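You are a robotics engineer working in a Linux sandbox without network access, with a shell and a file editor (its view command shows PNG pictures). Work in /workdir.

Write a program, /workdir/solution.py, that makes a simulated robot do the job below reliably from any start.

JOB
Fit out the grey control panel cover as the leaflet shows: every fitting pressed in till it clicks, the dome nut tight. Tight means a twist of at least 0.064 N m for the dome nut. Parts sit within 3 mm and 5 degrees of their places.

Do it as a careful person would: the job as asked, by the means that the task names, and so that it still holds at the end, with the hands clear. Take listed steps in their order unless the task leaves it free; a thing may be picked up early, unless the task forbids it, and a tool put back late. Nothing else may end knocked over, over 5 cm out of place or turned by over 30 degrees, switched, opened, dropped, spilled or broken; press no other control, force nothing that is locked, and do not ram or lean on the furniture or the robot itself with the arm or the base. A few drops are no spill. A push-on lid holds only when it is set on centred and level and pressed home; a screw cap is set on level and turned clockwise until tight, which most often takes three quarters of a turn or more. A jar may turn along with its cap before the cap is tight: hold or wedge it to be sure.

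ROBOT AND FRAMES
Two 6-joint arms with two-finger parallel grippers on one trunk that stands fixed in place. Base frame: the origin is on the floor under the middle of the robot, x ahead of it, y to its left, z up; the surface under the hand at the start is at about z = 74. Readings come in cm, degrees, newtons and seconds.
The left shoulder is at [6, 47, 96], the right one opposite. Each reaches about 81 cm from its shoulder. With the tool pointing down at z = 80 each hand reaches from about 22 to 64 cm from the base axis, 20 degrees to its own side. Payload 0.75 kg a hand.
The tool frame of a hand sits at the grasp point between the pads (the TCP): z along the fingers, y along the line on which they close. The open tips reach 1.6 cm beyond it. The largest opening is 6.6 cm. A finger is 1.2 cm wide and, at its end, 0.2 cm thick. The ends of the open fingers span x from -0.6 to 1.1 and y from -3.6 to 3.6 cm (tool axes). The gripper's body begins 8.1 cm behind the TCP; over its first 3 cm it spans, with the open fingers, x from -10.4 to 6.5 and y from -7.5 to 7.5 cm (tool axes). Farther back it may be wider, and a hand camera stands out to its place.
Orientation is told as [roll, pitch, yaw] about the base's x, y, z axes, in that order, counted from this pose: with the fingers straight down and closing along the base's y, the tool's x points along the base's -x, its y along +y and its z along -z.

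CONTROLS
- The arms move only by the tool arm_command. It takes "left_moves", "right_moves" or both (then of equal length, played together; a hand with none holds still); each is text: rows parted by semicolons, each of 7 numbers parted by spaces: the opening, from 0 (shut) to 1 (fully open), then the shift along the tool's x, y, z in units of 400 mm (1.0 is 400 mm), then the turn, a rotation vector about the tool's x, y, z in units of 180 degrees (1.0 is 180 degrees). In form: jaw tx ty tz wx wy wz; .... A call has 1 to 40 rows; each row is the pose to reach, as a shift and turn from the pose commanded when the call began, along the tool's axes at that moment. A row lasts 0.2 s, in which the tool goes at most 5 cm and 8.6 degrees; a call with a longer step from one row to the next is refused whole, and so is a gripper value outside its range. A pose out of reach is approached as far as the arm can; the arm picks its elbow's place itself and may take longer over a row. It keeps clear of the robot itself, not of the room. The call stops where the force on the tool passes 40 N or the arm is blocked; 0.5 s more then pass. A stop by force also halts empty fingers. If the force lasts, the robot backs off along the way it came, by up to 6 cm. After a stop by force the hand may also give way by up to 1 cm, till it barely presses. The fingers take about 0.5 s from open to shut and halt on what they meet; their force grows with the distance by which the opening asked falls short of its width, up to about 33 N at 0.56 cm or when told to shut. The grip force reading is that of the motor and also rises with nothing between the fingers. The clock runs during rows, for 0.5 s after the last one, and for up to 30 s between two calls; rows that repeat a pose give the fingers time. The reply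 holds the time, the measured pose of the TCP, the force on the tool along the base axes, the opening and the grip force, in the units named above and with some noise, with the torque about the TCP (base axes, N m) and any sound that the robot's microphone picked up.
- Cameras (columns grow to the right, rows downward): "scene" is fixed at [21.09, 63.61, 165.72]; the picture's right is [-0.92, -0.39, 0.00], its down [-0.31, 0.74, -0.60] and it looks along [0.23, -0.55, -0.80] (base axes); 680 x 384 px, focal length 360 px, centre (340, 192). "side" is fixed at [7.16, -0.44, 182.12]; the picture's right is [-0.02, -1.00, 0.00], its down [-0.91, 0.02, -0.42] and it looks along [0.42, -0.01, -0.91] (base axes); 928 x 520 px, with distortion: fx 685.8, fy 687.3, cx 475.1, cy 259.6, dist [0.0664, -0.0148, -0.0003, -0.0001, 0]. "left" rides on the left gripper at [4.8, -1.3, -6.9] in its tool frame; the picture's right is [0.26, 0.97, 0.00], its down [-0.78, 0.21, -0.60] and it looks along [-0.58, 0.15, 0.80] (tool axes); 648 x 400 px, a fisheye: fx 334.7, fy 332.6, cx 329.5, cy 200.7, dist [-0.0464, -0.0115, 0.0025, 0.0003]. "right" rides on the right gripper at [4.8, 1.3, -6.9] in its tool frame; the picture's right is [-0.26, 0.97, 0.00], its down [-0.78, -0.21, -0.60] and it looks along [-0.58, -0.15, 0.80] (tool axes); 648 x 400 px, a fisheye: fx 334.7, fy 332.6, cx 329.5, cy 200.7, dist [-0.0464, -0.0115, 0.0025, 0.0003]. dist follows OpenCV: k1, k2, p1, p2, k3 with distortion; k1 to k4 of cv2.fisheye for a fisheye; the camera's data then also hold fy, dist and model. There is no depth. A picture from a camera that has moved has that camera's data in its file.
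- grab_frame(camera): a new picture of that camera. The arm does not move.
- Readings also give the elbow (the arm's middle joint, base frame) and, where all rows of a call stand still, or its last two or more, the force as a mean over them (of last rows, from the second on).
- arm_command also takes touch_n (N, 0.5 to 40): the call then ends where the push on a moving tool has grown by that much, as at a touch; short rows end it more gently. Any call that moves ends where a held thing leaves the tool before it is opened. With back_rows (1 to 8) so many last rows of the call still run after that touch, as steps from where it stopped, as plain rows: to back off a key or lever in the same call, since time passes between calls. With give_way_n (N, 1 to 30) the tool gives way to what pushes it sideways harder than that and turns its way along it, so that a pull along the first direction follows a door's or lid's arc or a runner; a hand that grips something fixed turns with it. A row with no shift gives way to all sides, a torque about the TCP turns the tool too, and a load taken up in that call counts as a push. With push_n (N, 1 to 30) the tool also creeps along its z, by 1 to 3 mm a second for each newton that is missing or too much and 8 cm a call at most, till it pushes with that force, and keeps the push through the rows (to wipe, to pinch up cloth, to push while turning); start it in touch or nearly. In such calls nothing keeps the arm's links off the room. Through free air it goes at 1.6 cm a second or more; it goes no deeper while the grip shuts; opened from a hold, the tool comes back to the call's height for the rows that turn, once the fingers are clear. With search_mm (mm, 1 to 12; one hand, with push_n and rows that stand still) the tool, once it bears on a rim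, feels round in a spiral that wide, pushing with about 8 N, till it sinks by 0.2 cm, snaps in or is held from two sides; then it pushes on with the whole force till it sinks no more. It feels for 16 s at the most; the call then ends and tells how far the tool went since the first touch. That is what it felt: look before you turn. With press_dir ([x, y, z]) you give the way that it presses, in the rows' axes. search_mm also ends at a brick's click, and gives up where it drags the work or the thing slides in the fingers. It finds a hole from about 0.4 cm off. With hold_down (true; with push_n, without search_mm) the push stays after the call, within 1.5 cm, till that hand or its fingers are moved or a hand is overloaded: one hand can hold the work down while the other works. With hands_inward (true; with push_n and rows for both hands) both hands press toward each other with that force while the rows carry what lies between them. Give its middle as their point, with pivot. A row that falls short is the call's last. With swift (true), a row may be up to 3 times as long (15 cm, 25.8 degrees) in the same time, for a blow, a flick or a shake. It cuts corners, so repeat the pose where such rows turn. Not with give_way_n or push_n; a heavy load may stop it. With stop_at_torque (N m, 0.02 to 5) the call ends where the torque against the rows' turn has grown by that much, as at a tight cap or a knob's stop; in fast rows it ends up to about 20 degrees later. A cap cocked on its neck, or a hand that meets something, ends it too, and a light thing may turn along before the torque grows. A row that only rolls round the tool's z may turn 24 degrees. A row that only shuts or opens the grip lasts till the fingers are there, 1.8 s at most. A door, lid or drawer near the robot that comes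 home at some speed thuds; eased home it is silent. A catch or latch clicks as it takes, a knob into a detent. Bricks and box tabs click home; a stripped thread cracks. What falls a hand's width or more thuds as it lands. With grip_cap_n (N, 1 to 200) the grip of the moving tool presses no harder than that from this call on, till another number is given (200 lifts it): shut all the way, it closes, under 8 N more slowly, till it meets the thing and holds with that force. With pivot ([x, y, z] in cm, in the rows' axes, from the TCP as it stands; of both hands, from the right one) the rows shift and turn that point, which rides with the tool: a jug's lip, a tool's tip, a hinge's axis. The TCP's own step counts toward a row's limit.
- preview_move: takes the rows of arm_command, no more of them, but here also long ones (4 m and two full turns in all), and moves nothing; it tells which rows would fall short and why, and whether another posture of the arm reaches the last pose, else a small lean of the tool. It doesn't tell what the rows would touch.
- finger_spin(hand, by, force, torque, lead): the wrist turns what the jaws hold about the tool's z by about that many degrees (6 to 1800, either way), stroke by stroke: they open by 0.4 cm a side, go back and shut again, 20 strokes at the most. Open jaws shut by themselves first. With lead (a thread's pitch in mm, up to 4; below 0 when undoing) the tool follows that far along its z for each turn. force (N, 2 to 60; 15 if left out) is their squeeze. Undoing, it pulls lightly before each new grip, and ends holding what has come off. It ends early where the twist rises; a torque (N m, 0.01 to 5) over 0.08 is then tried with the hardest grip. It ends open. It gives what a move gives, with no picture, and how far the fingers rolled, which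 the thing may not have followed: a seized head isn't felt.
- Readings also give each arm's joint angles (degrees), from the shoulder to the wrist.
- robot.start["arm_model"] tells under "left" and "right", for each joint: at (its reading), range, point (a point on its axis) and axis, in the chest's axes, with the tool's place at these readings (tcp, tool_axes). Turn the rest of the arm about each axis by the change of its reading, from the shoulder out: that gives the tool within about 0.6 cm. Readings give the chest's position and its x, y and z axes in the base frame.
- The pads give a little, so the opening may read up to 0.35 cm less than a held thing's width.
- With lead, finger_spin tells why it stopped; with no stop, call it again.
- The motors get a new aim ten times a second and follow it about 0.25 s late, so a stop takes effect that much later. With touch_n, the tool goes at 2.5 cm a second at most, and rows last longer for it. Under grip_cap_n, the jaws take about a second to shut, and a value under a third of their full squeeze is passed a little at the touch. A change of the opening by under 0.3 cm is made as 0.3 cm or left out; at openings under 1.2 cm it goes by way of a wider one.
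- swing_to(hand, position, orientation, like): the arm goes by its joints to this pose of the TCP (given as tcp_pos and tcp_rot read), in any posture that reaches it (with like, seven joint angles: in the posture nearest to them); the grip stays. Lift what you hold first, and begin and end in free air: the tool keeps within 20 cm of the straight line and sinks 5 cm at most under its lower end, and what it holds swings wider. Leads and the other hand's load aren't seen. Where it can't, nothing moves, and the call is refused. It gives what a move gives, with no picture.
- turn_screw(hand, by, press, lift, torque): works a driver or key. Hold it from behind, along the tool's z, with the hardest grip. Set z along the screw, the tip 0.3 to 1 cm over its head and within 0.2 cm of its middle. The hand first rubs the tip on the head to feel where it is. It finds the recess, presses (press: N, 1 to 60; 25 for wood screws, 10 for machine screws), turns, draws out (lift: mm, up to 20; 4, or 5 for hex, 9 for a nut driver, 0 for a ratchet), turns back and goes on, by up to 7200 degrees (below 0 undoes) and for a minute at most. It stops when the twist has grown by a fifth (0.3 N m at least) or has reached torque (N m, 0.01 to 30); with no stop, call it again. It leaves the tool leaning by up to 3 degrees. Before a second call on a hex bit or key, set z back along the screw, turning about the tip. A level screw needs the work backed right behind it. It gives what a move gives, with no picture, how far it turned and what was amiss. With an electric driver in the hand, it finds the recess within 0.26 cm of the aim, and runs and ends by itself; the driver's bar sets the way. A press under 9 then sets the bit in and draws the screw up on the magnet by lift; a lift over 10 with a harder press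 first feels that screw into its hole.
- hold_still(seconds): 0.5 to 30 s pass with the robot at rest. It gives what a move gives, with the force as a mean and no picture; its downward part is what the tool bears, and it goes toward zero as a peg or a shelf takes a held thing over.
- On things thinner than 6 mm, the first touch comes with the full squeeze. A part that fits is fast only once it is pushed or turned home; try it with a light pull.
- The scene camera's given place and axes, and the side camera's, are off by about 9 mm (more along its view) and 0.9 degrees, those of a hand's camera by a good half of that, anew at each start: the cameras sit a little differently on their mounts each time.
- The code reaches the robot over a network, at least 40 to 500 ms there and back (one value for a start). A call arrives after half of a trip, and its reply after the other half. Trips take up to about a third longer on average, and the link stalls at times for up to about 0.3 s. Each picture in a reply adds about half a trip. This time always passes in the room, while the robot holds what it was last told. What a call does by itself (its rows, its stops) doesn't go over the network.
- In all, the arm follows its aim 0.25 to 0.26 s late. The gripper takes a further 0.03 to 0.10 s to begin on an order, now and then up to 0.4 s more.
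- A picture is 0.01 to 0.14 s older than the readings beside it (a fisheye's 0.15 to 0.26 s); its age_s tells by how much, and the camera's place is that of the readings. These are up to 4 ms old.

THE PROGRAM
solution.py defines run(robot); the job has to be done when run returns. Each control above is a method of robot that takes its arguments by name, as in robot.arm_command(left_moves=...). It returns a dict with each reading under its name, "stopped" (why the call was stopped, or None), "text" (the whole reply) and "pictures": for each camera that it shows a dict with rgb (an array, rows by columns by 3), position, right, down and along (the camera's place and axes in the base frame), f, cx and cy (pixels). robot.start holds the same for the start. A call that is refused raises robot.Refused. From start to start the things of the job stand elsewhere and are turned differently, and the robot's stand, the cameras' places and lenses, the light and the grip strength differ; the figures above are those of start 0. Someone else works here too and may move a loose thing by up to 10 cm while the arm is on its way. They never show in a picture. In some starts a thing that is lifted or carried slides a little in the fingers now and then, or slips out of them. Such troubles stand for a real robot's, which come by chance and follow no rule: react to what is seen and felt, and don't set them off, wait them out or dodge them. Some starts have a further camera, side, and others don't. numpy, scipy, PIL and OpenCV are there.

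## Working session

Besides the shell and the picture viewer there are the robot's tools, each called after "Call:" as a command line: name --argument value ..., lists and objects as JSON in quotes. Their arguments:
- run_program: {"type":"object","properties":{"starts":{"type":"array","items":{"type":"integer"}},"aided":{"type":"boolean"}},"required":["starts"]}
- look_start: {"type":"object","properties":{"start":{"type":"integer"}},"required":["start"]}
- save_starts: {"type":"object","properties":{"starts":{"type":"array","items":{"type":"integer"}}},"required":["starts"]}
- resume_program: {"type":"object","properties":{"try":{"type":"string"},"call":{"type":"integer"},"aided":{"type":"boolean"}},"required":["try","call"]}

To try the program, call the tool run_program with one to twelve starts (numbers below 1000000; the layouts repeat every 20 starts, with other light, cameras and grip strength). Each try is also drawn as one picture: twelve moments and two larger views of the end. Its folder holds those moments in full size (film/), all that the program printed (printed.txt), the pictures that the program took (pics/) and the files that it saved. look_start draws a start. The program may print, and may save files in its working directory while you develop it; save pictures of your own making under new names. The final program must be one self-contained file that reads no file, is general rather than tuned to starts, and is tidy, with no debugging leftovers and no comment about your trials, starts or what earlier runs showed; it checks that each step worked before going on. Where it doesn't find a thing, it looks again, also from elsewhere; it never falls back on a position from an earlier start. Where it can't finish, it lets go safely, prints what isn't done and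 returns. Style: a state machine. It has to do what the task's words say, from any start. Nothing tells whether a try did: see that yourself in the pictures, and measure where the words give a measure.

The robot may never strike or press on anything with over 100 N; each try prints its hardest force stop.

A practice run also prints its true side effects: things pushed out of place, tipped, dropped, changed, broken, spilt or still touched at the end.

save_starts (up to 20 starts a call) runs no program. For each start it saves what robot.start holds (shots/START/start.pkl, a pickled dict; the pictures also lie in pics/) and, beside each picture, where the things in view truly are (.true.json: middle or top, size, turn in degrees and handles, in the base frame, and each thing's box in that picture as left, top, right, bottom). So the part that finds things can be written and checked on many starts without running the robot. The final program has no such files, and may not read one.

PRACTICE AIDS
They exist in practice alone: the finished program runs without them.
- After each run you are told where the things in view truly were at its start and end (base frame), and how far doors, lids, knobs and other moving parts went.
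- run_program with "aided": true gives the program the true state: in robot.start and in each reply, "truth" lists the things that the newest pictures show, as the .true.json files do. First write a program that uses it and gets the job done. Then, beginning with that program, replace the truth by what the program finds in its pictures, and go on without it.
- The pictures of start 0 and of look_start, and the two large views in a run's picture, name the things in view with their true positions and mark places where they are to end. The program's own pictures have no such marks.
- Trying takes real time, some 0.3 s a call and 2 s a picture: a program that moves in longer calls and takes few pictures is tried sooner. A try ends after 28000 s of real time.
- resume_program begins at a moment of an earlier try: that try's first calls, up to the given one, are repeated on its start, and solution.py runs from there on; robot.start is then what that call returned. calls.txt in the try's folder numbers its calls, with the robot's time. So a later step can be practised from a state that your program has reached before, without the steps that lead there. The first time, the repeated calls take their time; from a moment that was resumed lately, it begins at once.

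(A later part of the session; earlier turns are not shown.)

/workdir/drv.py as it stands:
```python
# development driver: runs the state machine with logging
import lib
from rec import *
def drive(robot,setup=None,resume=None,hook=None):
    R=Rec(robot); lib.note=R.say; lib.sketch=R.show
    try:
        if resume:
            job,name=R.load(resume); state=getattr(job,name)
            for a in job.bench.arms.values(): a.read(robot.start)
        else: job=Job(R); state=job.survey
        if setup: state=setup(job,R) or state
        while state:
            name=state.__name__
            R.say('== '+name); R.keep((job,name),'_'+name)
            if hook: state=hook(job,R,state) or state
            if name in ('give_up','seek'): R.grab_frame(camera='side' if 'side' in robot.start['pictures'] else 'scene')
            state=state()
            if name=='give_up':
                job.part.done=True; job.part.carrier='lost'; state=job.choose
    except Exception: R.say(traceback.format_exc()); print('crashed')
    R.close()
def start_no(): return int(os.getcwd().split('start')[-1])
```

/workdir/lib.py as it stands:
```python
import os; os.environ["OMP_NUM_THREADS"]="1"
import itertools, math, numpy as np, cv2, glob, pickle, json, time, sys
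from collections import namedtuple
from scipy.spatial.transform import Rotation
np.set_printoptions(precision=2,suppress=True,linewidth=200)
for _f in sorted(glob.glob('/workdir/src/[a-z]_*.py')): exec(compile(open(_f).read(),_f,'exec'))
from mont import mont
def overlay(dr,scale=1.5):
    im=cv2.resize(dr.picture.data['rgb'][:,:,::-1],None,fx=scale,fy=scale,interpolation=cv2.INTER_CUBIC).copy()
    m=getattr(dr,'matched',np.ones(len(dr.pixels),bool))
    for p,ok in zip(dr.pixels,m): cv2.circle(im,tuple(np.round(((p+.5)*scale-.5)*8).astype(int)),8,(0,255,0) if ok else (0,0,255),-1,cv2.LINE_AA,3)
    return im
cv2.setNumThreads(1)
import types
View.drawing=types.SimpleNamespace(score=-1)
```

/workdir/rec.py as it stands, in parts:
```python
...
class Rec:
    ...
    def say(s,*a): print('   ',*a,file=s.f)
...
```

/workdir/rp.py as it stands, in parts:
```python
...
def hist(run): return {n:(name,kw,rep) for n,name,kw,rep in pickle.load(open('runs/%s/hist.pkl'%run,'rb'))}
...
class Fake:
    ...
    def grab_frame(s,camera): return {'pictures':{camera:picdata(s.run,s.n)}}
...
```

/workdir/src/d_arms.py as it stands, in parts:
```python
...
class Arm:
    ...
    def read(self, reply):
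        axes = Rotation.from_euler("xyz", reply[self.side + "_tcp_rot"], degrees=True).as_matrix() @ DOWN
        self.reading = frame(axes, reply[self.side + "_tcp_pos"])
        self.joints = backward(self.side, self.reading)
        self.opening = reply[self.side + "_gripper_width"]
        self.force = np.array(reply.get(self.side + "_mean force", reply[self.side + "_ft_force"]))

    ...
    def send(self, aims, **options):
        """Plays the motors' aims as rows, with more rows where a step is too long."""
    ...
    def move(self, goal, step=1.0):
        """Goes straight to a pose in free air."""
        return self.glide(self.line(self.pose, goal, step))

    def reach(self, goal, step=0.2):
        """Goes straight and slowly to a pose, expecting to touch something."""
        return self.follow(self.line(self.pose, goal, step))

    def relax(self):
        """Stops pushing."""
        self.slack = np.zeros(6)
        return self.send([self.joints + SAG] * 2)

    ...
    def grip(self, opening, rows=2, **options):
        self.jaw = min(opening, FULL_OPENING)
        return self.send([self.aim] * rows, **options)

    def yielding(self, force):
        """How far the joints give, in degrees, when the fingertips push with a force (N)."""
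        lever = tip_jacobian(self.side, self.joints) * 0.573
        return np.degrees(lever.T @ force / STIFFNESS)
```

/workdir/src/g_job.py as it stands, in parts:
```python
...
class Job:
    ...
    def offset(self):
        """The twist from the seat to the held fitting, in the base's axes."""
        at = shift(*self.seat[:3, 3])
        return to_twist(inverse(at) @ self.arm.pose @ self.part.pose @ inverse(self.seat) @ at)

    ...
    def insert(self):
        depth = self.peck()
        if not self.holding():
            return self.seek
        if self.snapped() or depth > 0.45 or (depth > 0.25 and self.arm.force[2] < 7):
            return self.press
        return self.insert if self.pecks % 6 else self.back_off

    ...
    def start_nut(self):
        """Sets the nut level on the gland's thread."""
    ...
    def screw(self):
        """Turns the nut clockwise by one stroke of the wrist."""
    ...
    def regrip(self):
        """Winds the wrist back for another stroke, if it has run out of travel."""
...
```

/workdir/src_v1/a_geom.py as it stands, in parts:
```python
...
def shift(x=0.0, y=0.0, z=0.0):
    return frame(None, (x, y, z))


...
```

```bash
cd /workdir; grep -E "EXP|turned|heard" runs/018_start3/dev.txt | sed 's/  */ /g; s/EXP//' | cut -c1-150
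```

```text
 turned 239 [-0.11 -0.09 0.39] [-2.3 2.1 4.6] [0.14, 0.26, 0.1] 2.62 []
 turned 539 [-0.12 -0.05 0.37] [ 3.2 -3.3 5.1] [-0.07, 0.02, 0.04] 2.42 []
  up 2 [ -0.11 -0.06 0.46 0.64 0.64 120.91] [-10.09 7.81 -2.54] [] ([48.2, 14.0, 79.6], -90.0, 0) 2.41
  up 4 [ -0.09 -0.06 0.49 0.63 0.64 120.81] [-6.3 4.94 -4.47] [] ([48.2, 14.0, 79.7], -90.0, 0) 2.41
  up 6 [ -0.08 -0.07 0.53 0.63 0.64 120.81] [-7.4 5.75 -4.61] [] ([48.2, 14.0, 79.7], -90.0, 0) 2.41
 >> heard: pop
  up 8 [ -0.06 -0.13 0.63 0.53 0.58 120.71] [ 5.67 -4.66 -2.94] ['pop'] ([48.2, 13.9, 79.8], -90.0, 0) 2.41
  rest [ -0.06 -0.13 0.65 0.47 0.69 120.71] [ 5.21 -3.98 0.99] ['pop'] ([48.2, 13.9, 79.8], -90.0, 0) 2.41
  down 4 [ -0.08 -0.12 0.58 0.47 0.69 120.71] [ 2.36 -2.58 1.92] ['pop'] ([48.2, 13.9, 79.8], -90.0, 0) 2.41
  down 8 [ -0.09 -0.08 0.51 0.47 0.69 120.71] [ 4.72 -3.37 6.64] ['pop'] ([48.2, 13.9, 79.7], -90.0, 0) 2.41
  down 12 [ -0.09 -0.08 0.5 0.36 0.63 120.71] [-6.67 5.1 9.36] ['pop'] ([48.2, 13.9, 79.7], -90.0, 0) 2.41
  down 16 [ -0.09 -0.07 0.48 0.36 0.63 120.71] [ 1.14 -0.97 14.52] ['pop'] ([48.2, 13.9, 79.7], -90.0, 0) 2.41
  down 20 [ -0.12 -0.04 0.35 0.37 0.64 121.12] [ 2.26 -1.53 16.93] ['pop'] ([48.1, 14.0, 79.5], -90.0, 0) 2.41
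  down 25 [ -0.12 -0.03 0.35 0.42 0.8 121.02] [ 5.64 -4.44 21.66] ['pop'] ([48.1, 14.0, 79.5], -90.0, 0) 2.41
  down 30 [ -0.12 -0.03 0.34 0.42 0.8 121.02] [ 3.98 -2.89 26.44] ['pop'] ([48.1, 14.0, 79.5], -90.0, 0) 2.41
  rest [ -0.07 -0.11 0.57 0.52 0.86 121.01] [-9.43 7.38 0.41] ['pop'] ([48.2, 13.9, 79.8], -90.0, 0) 2.41
  x 2 [ -0.05 -0.12 0.58 0.43 -0.01 120.6 ] [-4.83 -0.08 0.1 ] ['pop'] ([48.2, 13.9, 79.8], -90.0, 0) 2.41
  x 4 [ 0.12 -0.1 0.61 -0.18 -1. 119.71] [-10.66 1. 0.74] ['pop'] ([48.2, 14.0, 79.8], -90.0, 3) 2.41
  x 6 [ 0.31 -0.1 0.62 -0.72 -1.8 119.51] [-3.65 -7.54 0.99] ['pop'] ([48.3, 14.0, 79.9], -90.0, 7) 2.41
  x 8 [ 0.38 -0.11 0.55 -1.32 -2.76 119.12] [-6.55 -9.23 3.9 ] ['pop'] ([48.3, 14.0, 79.9], -90.0, 8) 2.41
  x 10 [ 0.43 -0.13 0.59 -1.56 -3.66 118.42] [-22.97 0.24 1.46] ['pop'] ([48.3, 14.0, 79.9], -90.0, 8) 2.41
  x 13 [ 6.15 5.88 1.25 -5.54 -9.57 122.94] [-12.14 0.4 -0.66] ['pop'] ([48.2, 14.1, 79.7], -91.0, 0) 0.0
  rest [ 1.11 0.77 0.65 -1.41 -0.42 121.72] [11.78 -5.44 3.37] ['pop'] ([48.0, 13.9, 79.7], -89.0, 5) 0.0
  down 4 [ 1.06 0.86 0.58 -1.09 0.02 122.32] [15.31 -6.86 7.3 ] ['pop'] ([48.0, 13.9, 79.7], -89.0, 5) 0.0
  rest [ 0.96 0.96 0.6 -0.6 -0.13 122.32] [0.12 3.91 2.44] ['pop'] ([48.0, 13.9, 79.7], -90.0, 6) 0.0
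  y 2 [ 1.05 1.39 0.58 -0.25 -1.32 122.01] [ 3.89 -2.5 1.47] ['pop'] ([48.0, 13.9, 79.7], -90.0, 4) 0.0
  rest [ 0.85 1.17 0.65 0.06 -0.34 122.21] [-0.51 4.02 2.05] ['pop'] ([48.0, 13.9, 79.7], -90.0, 6) 0.0
  down 4 [ 0.84 1.14 0.65 0.05 -0.07 122.21] [0.5 3.66 5.05] ['pop'] ([48.0, 13.9, 79.7], -90.0, 6) 0.0
  rest [ 0.85 1.12 0.67 -0.01 0.04 122.21] [-3.31 6.83 1.28] ['pop'] ([48.0, 13.9, 79.7], -90.0, 6) 0.0
```

```bash
cd /workdir; python3 - <<'E'
from rp import *
def gl(rep):
    for t in rep.get('truth',[]):
        if 'gland' in t['name']: return t['centre'],t['yaw'],t['tilt'],t['foot_top_z']
last=None
for run,a,b in (('015_start9',10,80),('012_start9',25,60)):
  print(run)
  for n,(name,kw,rep) in hist(run).items():
    if a<=n<=b:
        g=gl(rep); hd=rep.get('heard')
        if g!=last or hd: print(n,g,hd or '',rep.get('left_gripper_width'))
        last=g
E
grep -n "heard" runs/015_start9/dev.txt | head; head -12 runs/015_start9/dev.txt | cut -c1-150; grep -h "heard:" runs/*/dev.txt | sort | uniq -c
```

```text
015_start9
23 ([48.2, 13.9, 79.6], -90.0, 0, [78.0, 81.1])  3.88
30 ([48.1, 14.0, 79.6], -90.0, 0, [78.0, 81.1])  2.43
32 ([48.0, 14.0, 79.6], -89.0, 0, [78.0, 81.1]) pop 2.41
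34 ([48.1, 14.0, 79.6], -90.0, 0, [78.0, 81.1])  2.41
35 ([48.1, 14.0, 79.6], -90.0, 1, [78.0, 81.1])  2.41
37 ([48.1, 14.0, 79.6], -90.0, 0, [78.0, 81.1])  2.41
39 ([48.2, 14.0, 79.6], -90.0, 0, [78.0, 81.1])  2.41
40 ([48.2, 14.0, 79.5], -90.0, 0, [78.0, 81.1]) snap 3.82
49 ([48.1, 14.0, 79.5], -90.0, 0, [78.0, 81.1])  2.45
54 ([48.1, 13.9, 79.5], -90.0, 0, [78.0, 81.1])  2.58
57 ([48.2, 13.9, 79.5], -90.0, 0, [78.0, 81.1])  2.58
59 ([48.1, 13.9, 79.5], -90.0, 0, [78.0, 81.1])  2.58
60 ([48.0, 14.0, 79.5], -90.0, 0, [78.0, 81.1])  2.58
61 ([48.1, 14.0, 79.5], -90.0, 0, [78.0, 81.1])  2.58
65 ([48.2, 14.0, 79.5], -90.0, 0, [78.0, 81.1])  2.41
80 ([48.2, 14.1, 79.5], -90.0, 0, [78.0, 81.1])  2.41
012_start9
25 ([48.2, 13.9, 79.6], -90.0, 0, [78.0, 81.1])  3.88
50 ([48.2, 14.1, 79.6], -90.0, 0, [78.0, 81.1])  3.8
52 ([48.1, 14.1, 79.6], -89.0, 0, [78.0, 81.1])  3.23
53 ([48.0, 14.1, 79.6], -92.0, 1, [78.0, 81.2]) pop 2.53
54 ([48.0, 14.1, 79.6], -91.0, 1, [78.0, 81.2])  2.53
55 ([48.0, 14.1, 79.6], -92.0, 1, [78.0, 81.2])  2.53
59 ([48.0, 14.1, 79.6], -92.0, 2, [78.0, 81.2])  2.53
27:      >> heard: pop
42:      >> heard: snap
    == choose
    PLAN nut left 0.1 Grasp(heading=120, lean=0, tip=array([-0.14,  0.24,  0.25]), width=2.38, cost=0.0, skew=0) 
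    == approach
#23 t=42.0 w=5 arm_command  l rows 21 p[37.31, 43.91, 80.78] F[1.6, -0.4, 5.2] w3.88 g0
#24 t=42.0 w=7 grab_frame {'camera': 'left'}
    board 0.82
    part 0.59 off [ 0.    0.01 -0.06  0.12 -0.18  0.09] miss [-0.12 -0.21 -0.05 -0.78  0.07  0.31]
#25 t=43.6 w=9 arm_command  l rows 4 p[37.44, 44.01, 78.08] F[-0.1, -0.9, 3.5] w3.88 g0
    down [ 0.01 -0.06  0.1 ]
    == grasp
#26 t=44.8 w=12 arm_command {'grip_cap_n': 200} l rows 2 p[37.41, 44.12, 78.04] F[-0.11, 0.32, 4.41] w2.45 g33
    opening 2.45 for 2.38
      6       >> heard: pop
    165       >> heard: snap
      1       >> heard: thud
```

```bash
cd /workdir; cat > solution.py <<'E'
import sys; sys.path.insert(0,'/workdir')
from drv import *
def gl(rep):
    for t in rep.get('truth',[]):
        if 'gland' in t['name']: return t['centre'],t['yaw'],t['tilt']
def exp(job,R):
    arm=job.arm
    def st(tag,rep): R.say('EXP',tag,job.offset()[:3],arm.force[2],arm.sounds,gl(rep),arm.opening)
    def load(rest,fs,sign):
        n=len(arm.sounds)
        for f in fs:
            rep=arm.send([rest+arm.yielding((0,0,sign*f))]*3); st('%+d'%(sign*f),rep)
            if len(arm.sounds)>n: return True
    job.start_nut(); job.screw(); 
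    R.grab_frame(camera='left')
    arm.relax(); arm.grip(0,grip_cap_n=200); rest=arm.aim
    load(rest,(6,8,10,13),1)
    if not load(rest,(10,20,26),-1):
        st('ease',arm.send([rest+arm.yielding((0,0,-4))]*3))
        st('open',arm.grip(3.8)); st('wait',arm.grip(3.8,rows=10)); st('shut',arm.grip(0))
    if arm.sounds[-1]=='pop':
        here=arm.pose
        st('lift',arm.move(shift(z=.7)@here,.3)); st('lower',arm.reach(here)); rest=arm.aim
        if not load(rest,(10,20,26),-1):
            arm.relax(); here=arm.pose
            st('lift',arm.move(shift(z=1.8)@here,.3)); st('lower',arm.reach(here)); rest=arm.aim
            load(rest,(10,20,26),-1)
    return lambda: None
def run(robot): drive(robot,setup=exp,resume='/workdir/runs/017_start3/st/352_start_nut.pkl')
E
```

```text
(no output)
```

Call:
resume_program --try "017_start3" --call 352 --aided true

```text
start 3: the program ran to its end; ended at 745 s after 17 calls; force stops 0; side effects: cv nut is still touched; picture: runs/019_start3/film.png
truly, at the start (base frame, cm): stop collar middle [55.8, -36.5, 76.2], turned -83.0 degrees; display bezel middle [59.7, 42.8, 76.2], turned -92.0 degrees; vent grille middle [59.3, 32.3, 76.2], turned -92.0 degrees; vent grille middle [62.3, -23.4, 76.2], turned -83.0 degrees; lamp lens middle [55.2, -22.8, 76.4], turned -83.0 degrees; lamp lens middle [52.3, 31.0, 76.4], turned -92.0 degrees; lamp lens middle [52.5, 36.5, 76.4], turned -92.0 degrees; push key middle [47.0, 32.2, 76.2], turned -92.0 degrees; push key middle [50.1, -24.4, 76.2], turned -83.0 degrees; rubber grommet middle [52.7, 43.5, 76.2], turned -92.0 degrees; rubber grommet middle [55.9, -28.7, 76.2], turned -83.0 degrees; cable gland middle [46.8, 38.7, 76.5], turned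 -92.0 degrees; push rivet middle [42.0, 31.9, 76.0], turned -92.0 degrees; push rivet middle [42.0, 36.9, 76.0], turned -92.0 degrees; push rivet middle [45.0, -24.5, 76.0], turned -83.0 degrees; push rivet middle [45.6, -29.4, 76.0], turned -83.0 degrees
truly, at the end (base frame, cm): stop collar middle [48.1, -4.1, 79.2], turned -88.0 degrees; display bezel middle [58.8, 4.9, 79.2], turned -90.0 degrees; vent grille middle [58.8, 14.4, 79.2], turned -89.0 degrees; vent grille middle [58.8, -4.6, 79.2], turned -90.0 degrees; lamp lens middle [52.8, 9.4, 79.4], turned -30.0 degrees; lamp lens middle [52.8, 4.9, 79.4], turned -109.0 degrees; lamp lens middle [52.8, 0.4, 79.4], turned -130.0 degrees; push key middle [47.2, 7.5, 79.2], turned -89.0 degrees; push key middle [47.2, 2.3, 79.2], turned -90.0 degrees; rubber grommet middle [53.4, 18.4, 79.3], turned -118.0 degrees; rubber grommet middle [53.4, -8.6, 79.3], turned -73.0 degrees; cable gland middle [48.2, 13.9, 79.6], turned -90.0 degrees; push rivet middle [61.2, 19.7, 79.1], turned -99.0 degrees; push rivet middle [45.6, 19.7, 79.1], turned -110.0 degrees; push rivet middle [61.2, -9.9, 79.1], turned -59.0 degrees; push rivet middle [45.6, -9.9, 79.1], turned -60.0 degrees
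crashed
```

```bash
cd /workdir; grep -E "EXP|turned|heard|Error" runs/019_start3/dev.txt | sed 's/  */ /g; s/EXP//' | cut -c1-150
```

```text
 turned 240 [-0.11 -0.09 0.4 ] [-2.1 2. 4.6] [0.13, 0.28, 0.1] 2.62 []
  +6 [-0.08 -0.13 0.5 ] -7.55 [] ([48.2, 13.9, 79.7], -90.0, 0) 2.59
  +8 [-0.05 -0.15 0.7 ] -6.36 [] ([48.2, 13.9, 79.9], -90.0, 1) 2.59
  +10 [ 0.04 -0.14 0.84] -8.6 [] ([48.3, 13.9, 80.0], -90.0, 1) 2.59
  +13 [ 0.04 -0.15 0.91] -9.23 [] ([48.3, 13.9, 80.1], -90.0, 1) 2.59
  -10 [-0.06 -0.09 0.38] 6.98 [] ([48.2, 13.9, 79.6], -90.0, 0) 2.59
  -20 [-0.04 -0.09 0.37] 19.58 [] ([48.2, 13.9, 79.6], -90.0, 0) 2.59
  -26 [-0.04 -0.08 0.36] 24.48 [] ([48.2, 13.9, 79.6], -90.0, 0) 2.59
  ease [-0.06 -0.1 0.36] 3.01 [] ([48.2, 13.9, 79.6], -90.0, 0) 2.59
  open [-0.05 -0.1 0.33] 1.08 [] ([48.2, 13.9, 79.6], -90.0, 0) 3.79
  wait [-0.09 -0.08 0.29] 0.57 [] ([48.2, 13.9, 79.6], -90.0, 0) 3.79
  shut [-0.09 -0.09 0.28] 1.67 [] ([48.2, 13.9, 79.6], -90.0, 0) 2.59
IndexError: list index out of range
```

```bash
cd /workdir; sed -i 's/job.start_nut(); job.screw(); $/job.start_nut(); job.screw(); job.regrip(); job.screw()/; s/    if not load(rest,(10,20,26),-1):\n        st(.ease/XX/' solution.py; python3 - <<'E'
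s=open('/workdir/solution.py').read()
s=s.replace("    load(rest,(6,8,10,13),1)\n","    if not load(rest,(4,6,8,10),1): job.regrip(); job.screw(); arm.relax(); rest=arm.aim\n    if not arm.sounds and not load(rest,(4,6,8,10),1): return lambda: None\n")
open('/workdir/solution.py','w').write(s)
E
grep -n "job.start_nut" solution.py
```

```text
14:    job.start_nut(); job.screw(); job.regrip(); job.screw()
```

Call:
resume_program --try "017_start3" --call 352 --aided true

```text
start 3: the program ran to its end; ended at 801 s after 41 calls; force stops 0; side effects: cv nut is still touched; picture: runs/020_start3/film.png
truly, at the start (base frame, cm): stop collar middle [55.8, -36.5, 76.2], turned -83.0 degrees; display bezel middle [59.7, 42.8, 76.2], turned -92.0 degrees; vent grille middle [59.3, 32.3, 76.2], turned -92.0 degrees; vent grille middle [62.3, -23.4, 76.2], turned -83.0 degrees; lamp lens middle [55.2, -22.8, 76.4], turned -83.0 degrees; lamp lens middle [52.3, 31.0, 76.4], turned -92.0 degrees; lamp lens middle [52.5, 36.5, 76.4], turned -92.0 degrees; push key middle [47.0, 32.2, 76.2], turned -92.0 degrees; push key middle [50.1, -24.4, 76.2], turned -83.0 degrees; rubber grommet middle [52.7, 43.5, 76.2], turned -92.0 degrees; rubber grommet middle [55.9, -28.7, 76.2], turned -83.0 degrees; cable gland middle [46.8, 38.7, 76.5], turned -92.0 degrees; push rivet middle [42.0, 31.9, 76.0], turned -92.0 degrees; push rivet middle [42.0, 36.9, 76.0], turned -92.0 degrees; push rivet middle [45.0, -24.5, 76.0], turned -83.0 degrees; push rivet middle [45.6, -29.4, 76.0], turned -83.0 degrees
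truly, at the end (base frame, cm): stop collar middle [48.1, -4.0, 79.2], turned -88.0 degrees; display bezel middle [58.7, 5.0, 79.2], turned -90.0 degrees; vent grille middle [58.7, 14.5, 79.2], turned -89.0 degrees; vent grille middle [58.7, -4.5, 79.2], turned -90.0 degrees; lamp lens middle [52.7, 9.5, 79.4], turned -30.0 degrees; lamp lens middle [52.7, 5.0, 79.4], turned -109.0 degrees; lamp lens middle [52.7, 0.5, 79.4], turned -130.0 degrees; push key middle [47.1, 7.6, 79.2], turned -89.0 degrees; push key middle [47.1, 2.4, 79.2], turned -90.0 degrees; rubber grommet middle [53.3, 18.5, 79.3], turned -118.0 degrees; rubber grommet middle [53.3, -8.5, 79.3], turned -73.0 degrees; cable gland middle [48.1, 14.0, 79.5], turned -90.0 degrees; push rivet middle [61.1, 19.8, 79.1], turned -99.0 degrees; push rivet middle [45.5, 19.8, 79.1], turned -110.0 degrees; push rivet middle [61.1, -9.8, 79.1], turned -59.0 degrees; push rivet middle [45.5, -9.8, 79.1], turned -60.0 degrees
```

```bash
cd /workdir; grep -E "EXP|turned|heard|Error" runs/020_start3/dev.txt | sed 's/  */ /g; s/EXP//' | cut -c1-150
```

```text
 turned 239 [-0.11 -0.09 0.39] [-2.6 2.3 4.5] [0.14, 0.21, 0.09] 2.62 []
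 turned 539 [-0.11 -0.07 0.39] [ 4.5 -3.6 4.7] [0.05, 0.2, 0.01] 2.42 []
 >> heard: pop
  +4 [-0.07 -0.14 0.65] -2.37 ['pop'] ([48.2, 13.9, 79.8], -90.0, 0) 2.41
  +6 [-0.07 -0.14 0.68] -3.25 ['pop'] ([48.2, 13.9, 79.8], -90.0, 1) 2.41
  +8 [-0.06 -0.13 0.77] -5.1 ['pop'] ([48.2, 13.9, 79.9], -90.0, 1) 2.41
  +10 [-0.06 -0.14 0.81] -7.05 ['pop'] ([48.2, 13.9, 80.0], -90.0, 1) 2.41
 turned 838 [-0.11 -0.05 0.89] [-3.1 2.9 2.7] [0.13, 0.27, 0.02] 2.47 ['pop']
  -10 [-0.12 -0.02 0.85] 4.1 ['pop'] ([48.1, 13.9, 79.7], -91.0, 3) 2.47
  -20 [-0.12 -0.01 0.75] 14.78 ['pop'] ([48.1, 14.0, 79.6], -90.0, 3) 2.47
  -26 [-0.14 0.01 0.57] 19.21 ['pop'] ([48.0, 14.0, 79.5], -90.0, 0) 2.44
  ease [-0.15 -0.01 0.58] 0.57 ['pop'] ([48.0, 14.0, 79.6], -90.0, 0) 2.44
  open [-0.11 0.06 0.58] -1.98 ['pop'] ([48.0, 14.0, 79.5], -90.0, 0) 3.84
  wait [-0.08 0.07 0.62] -2.03 ['pop'] ([48.0, 14.0, 79.5], -90.0, 0) 3.84
  shut [-0.1 0.03 0.64] -0.32 ['pop'] ([48.0, 14.0, 79.6], -90.0, 1) 2.44
  lift [ 0.06 -0.01 1.35] -6.9 ['pop'] ([48.1, 14.0, 80.3], -90.0, 1) 2.44
  lower [0. 0.04 0.78] -0.2 ['pop'] ([48.1, 14.0, 79.7], -90.0, 1) 2.44
  -10 [-0. 0.05 0.77] 7.59 ['pop'] ([48.1, 14.0, 79.7], -90.0, 1) 2.42
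  -20 [0.01 0.07 0.68] 17.04 ['pop'] ([48.1, 14.0, 79.6], -90.0, 1) 2.42
  -26 [-0.04 0.05 0.59] 20.28 ['pop'] ([48.0, 14.0, 79.5], -90.0, 0) 2.42
  lift [ 0.02 -0.02 2.46] -7.2 ['pop'] ([48.1, 14.0, 81.4], -90.0, 0) 2.42
  lower [-0.01 -0.02 0.71] 5.2 ['pop'] ([48.1, 14.0, 79.7], -90.0, 0) 2.42
  -10 [ 0.01 -0.01 0.67] 15.84 ['pop'] ([48.1, 14.0, 79.7], -90.0, 0) 2.42
  -20 [-0.01 0.01 0.48] 22.86 ['pop'] ([48.1, 14.0, 79.5], -90.0, 0) 2.42
  -26 [-0.05 0.02 0.26] 25.58 ['pop'] ([48.1, 14.0, 79.5], -90.0, 0) 2.41
```

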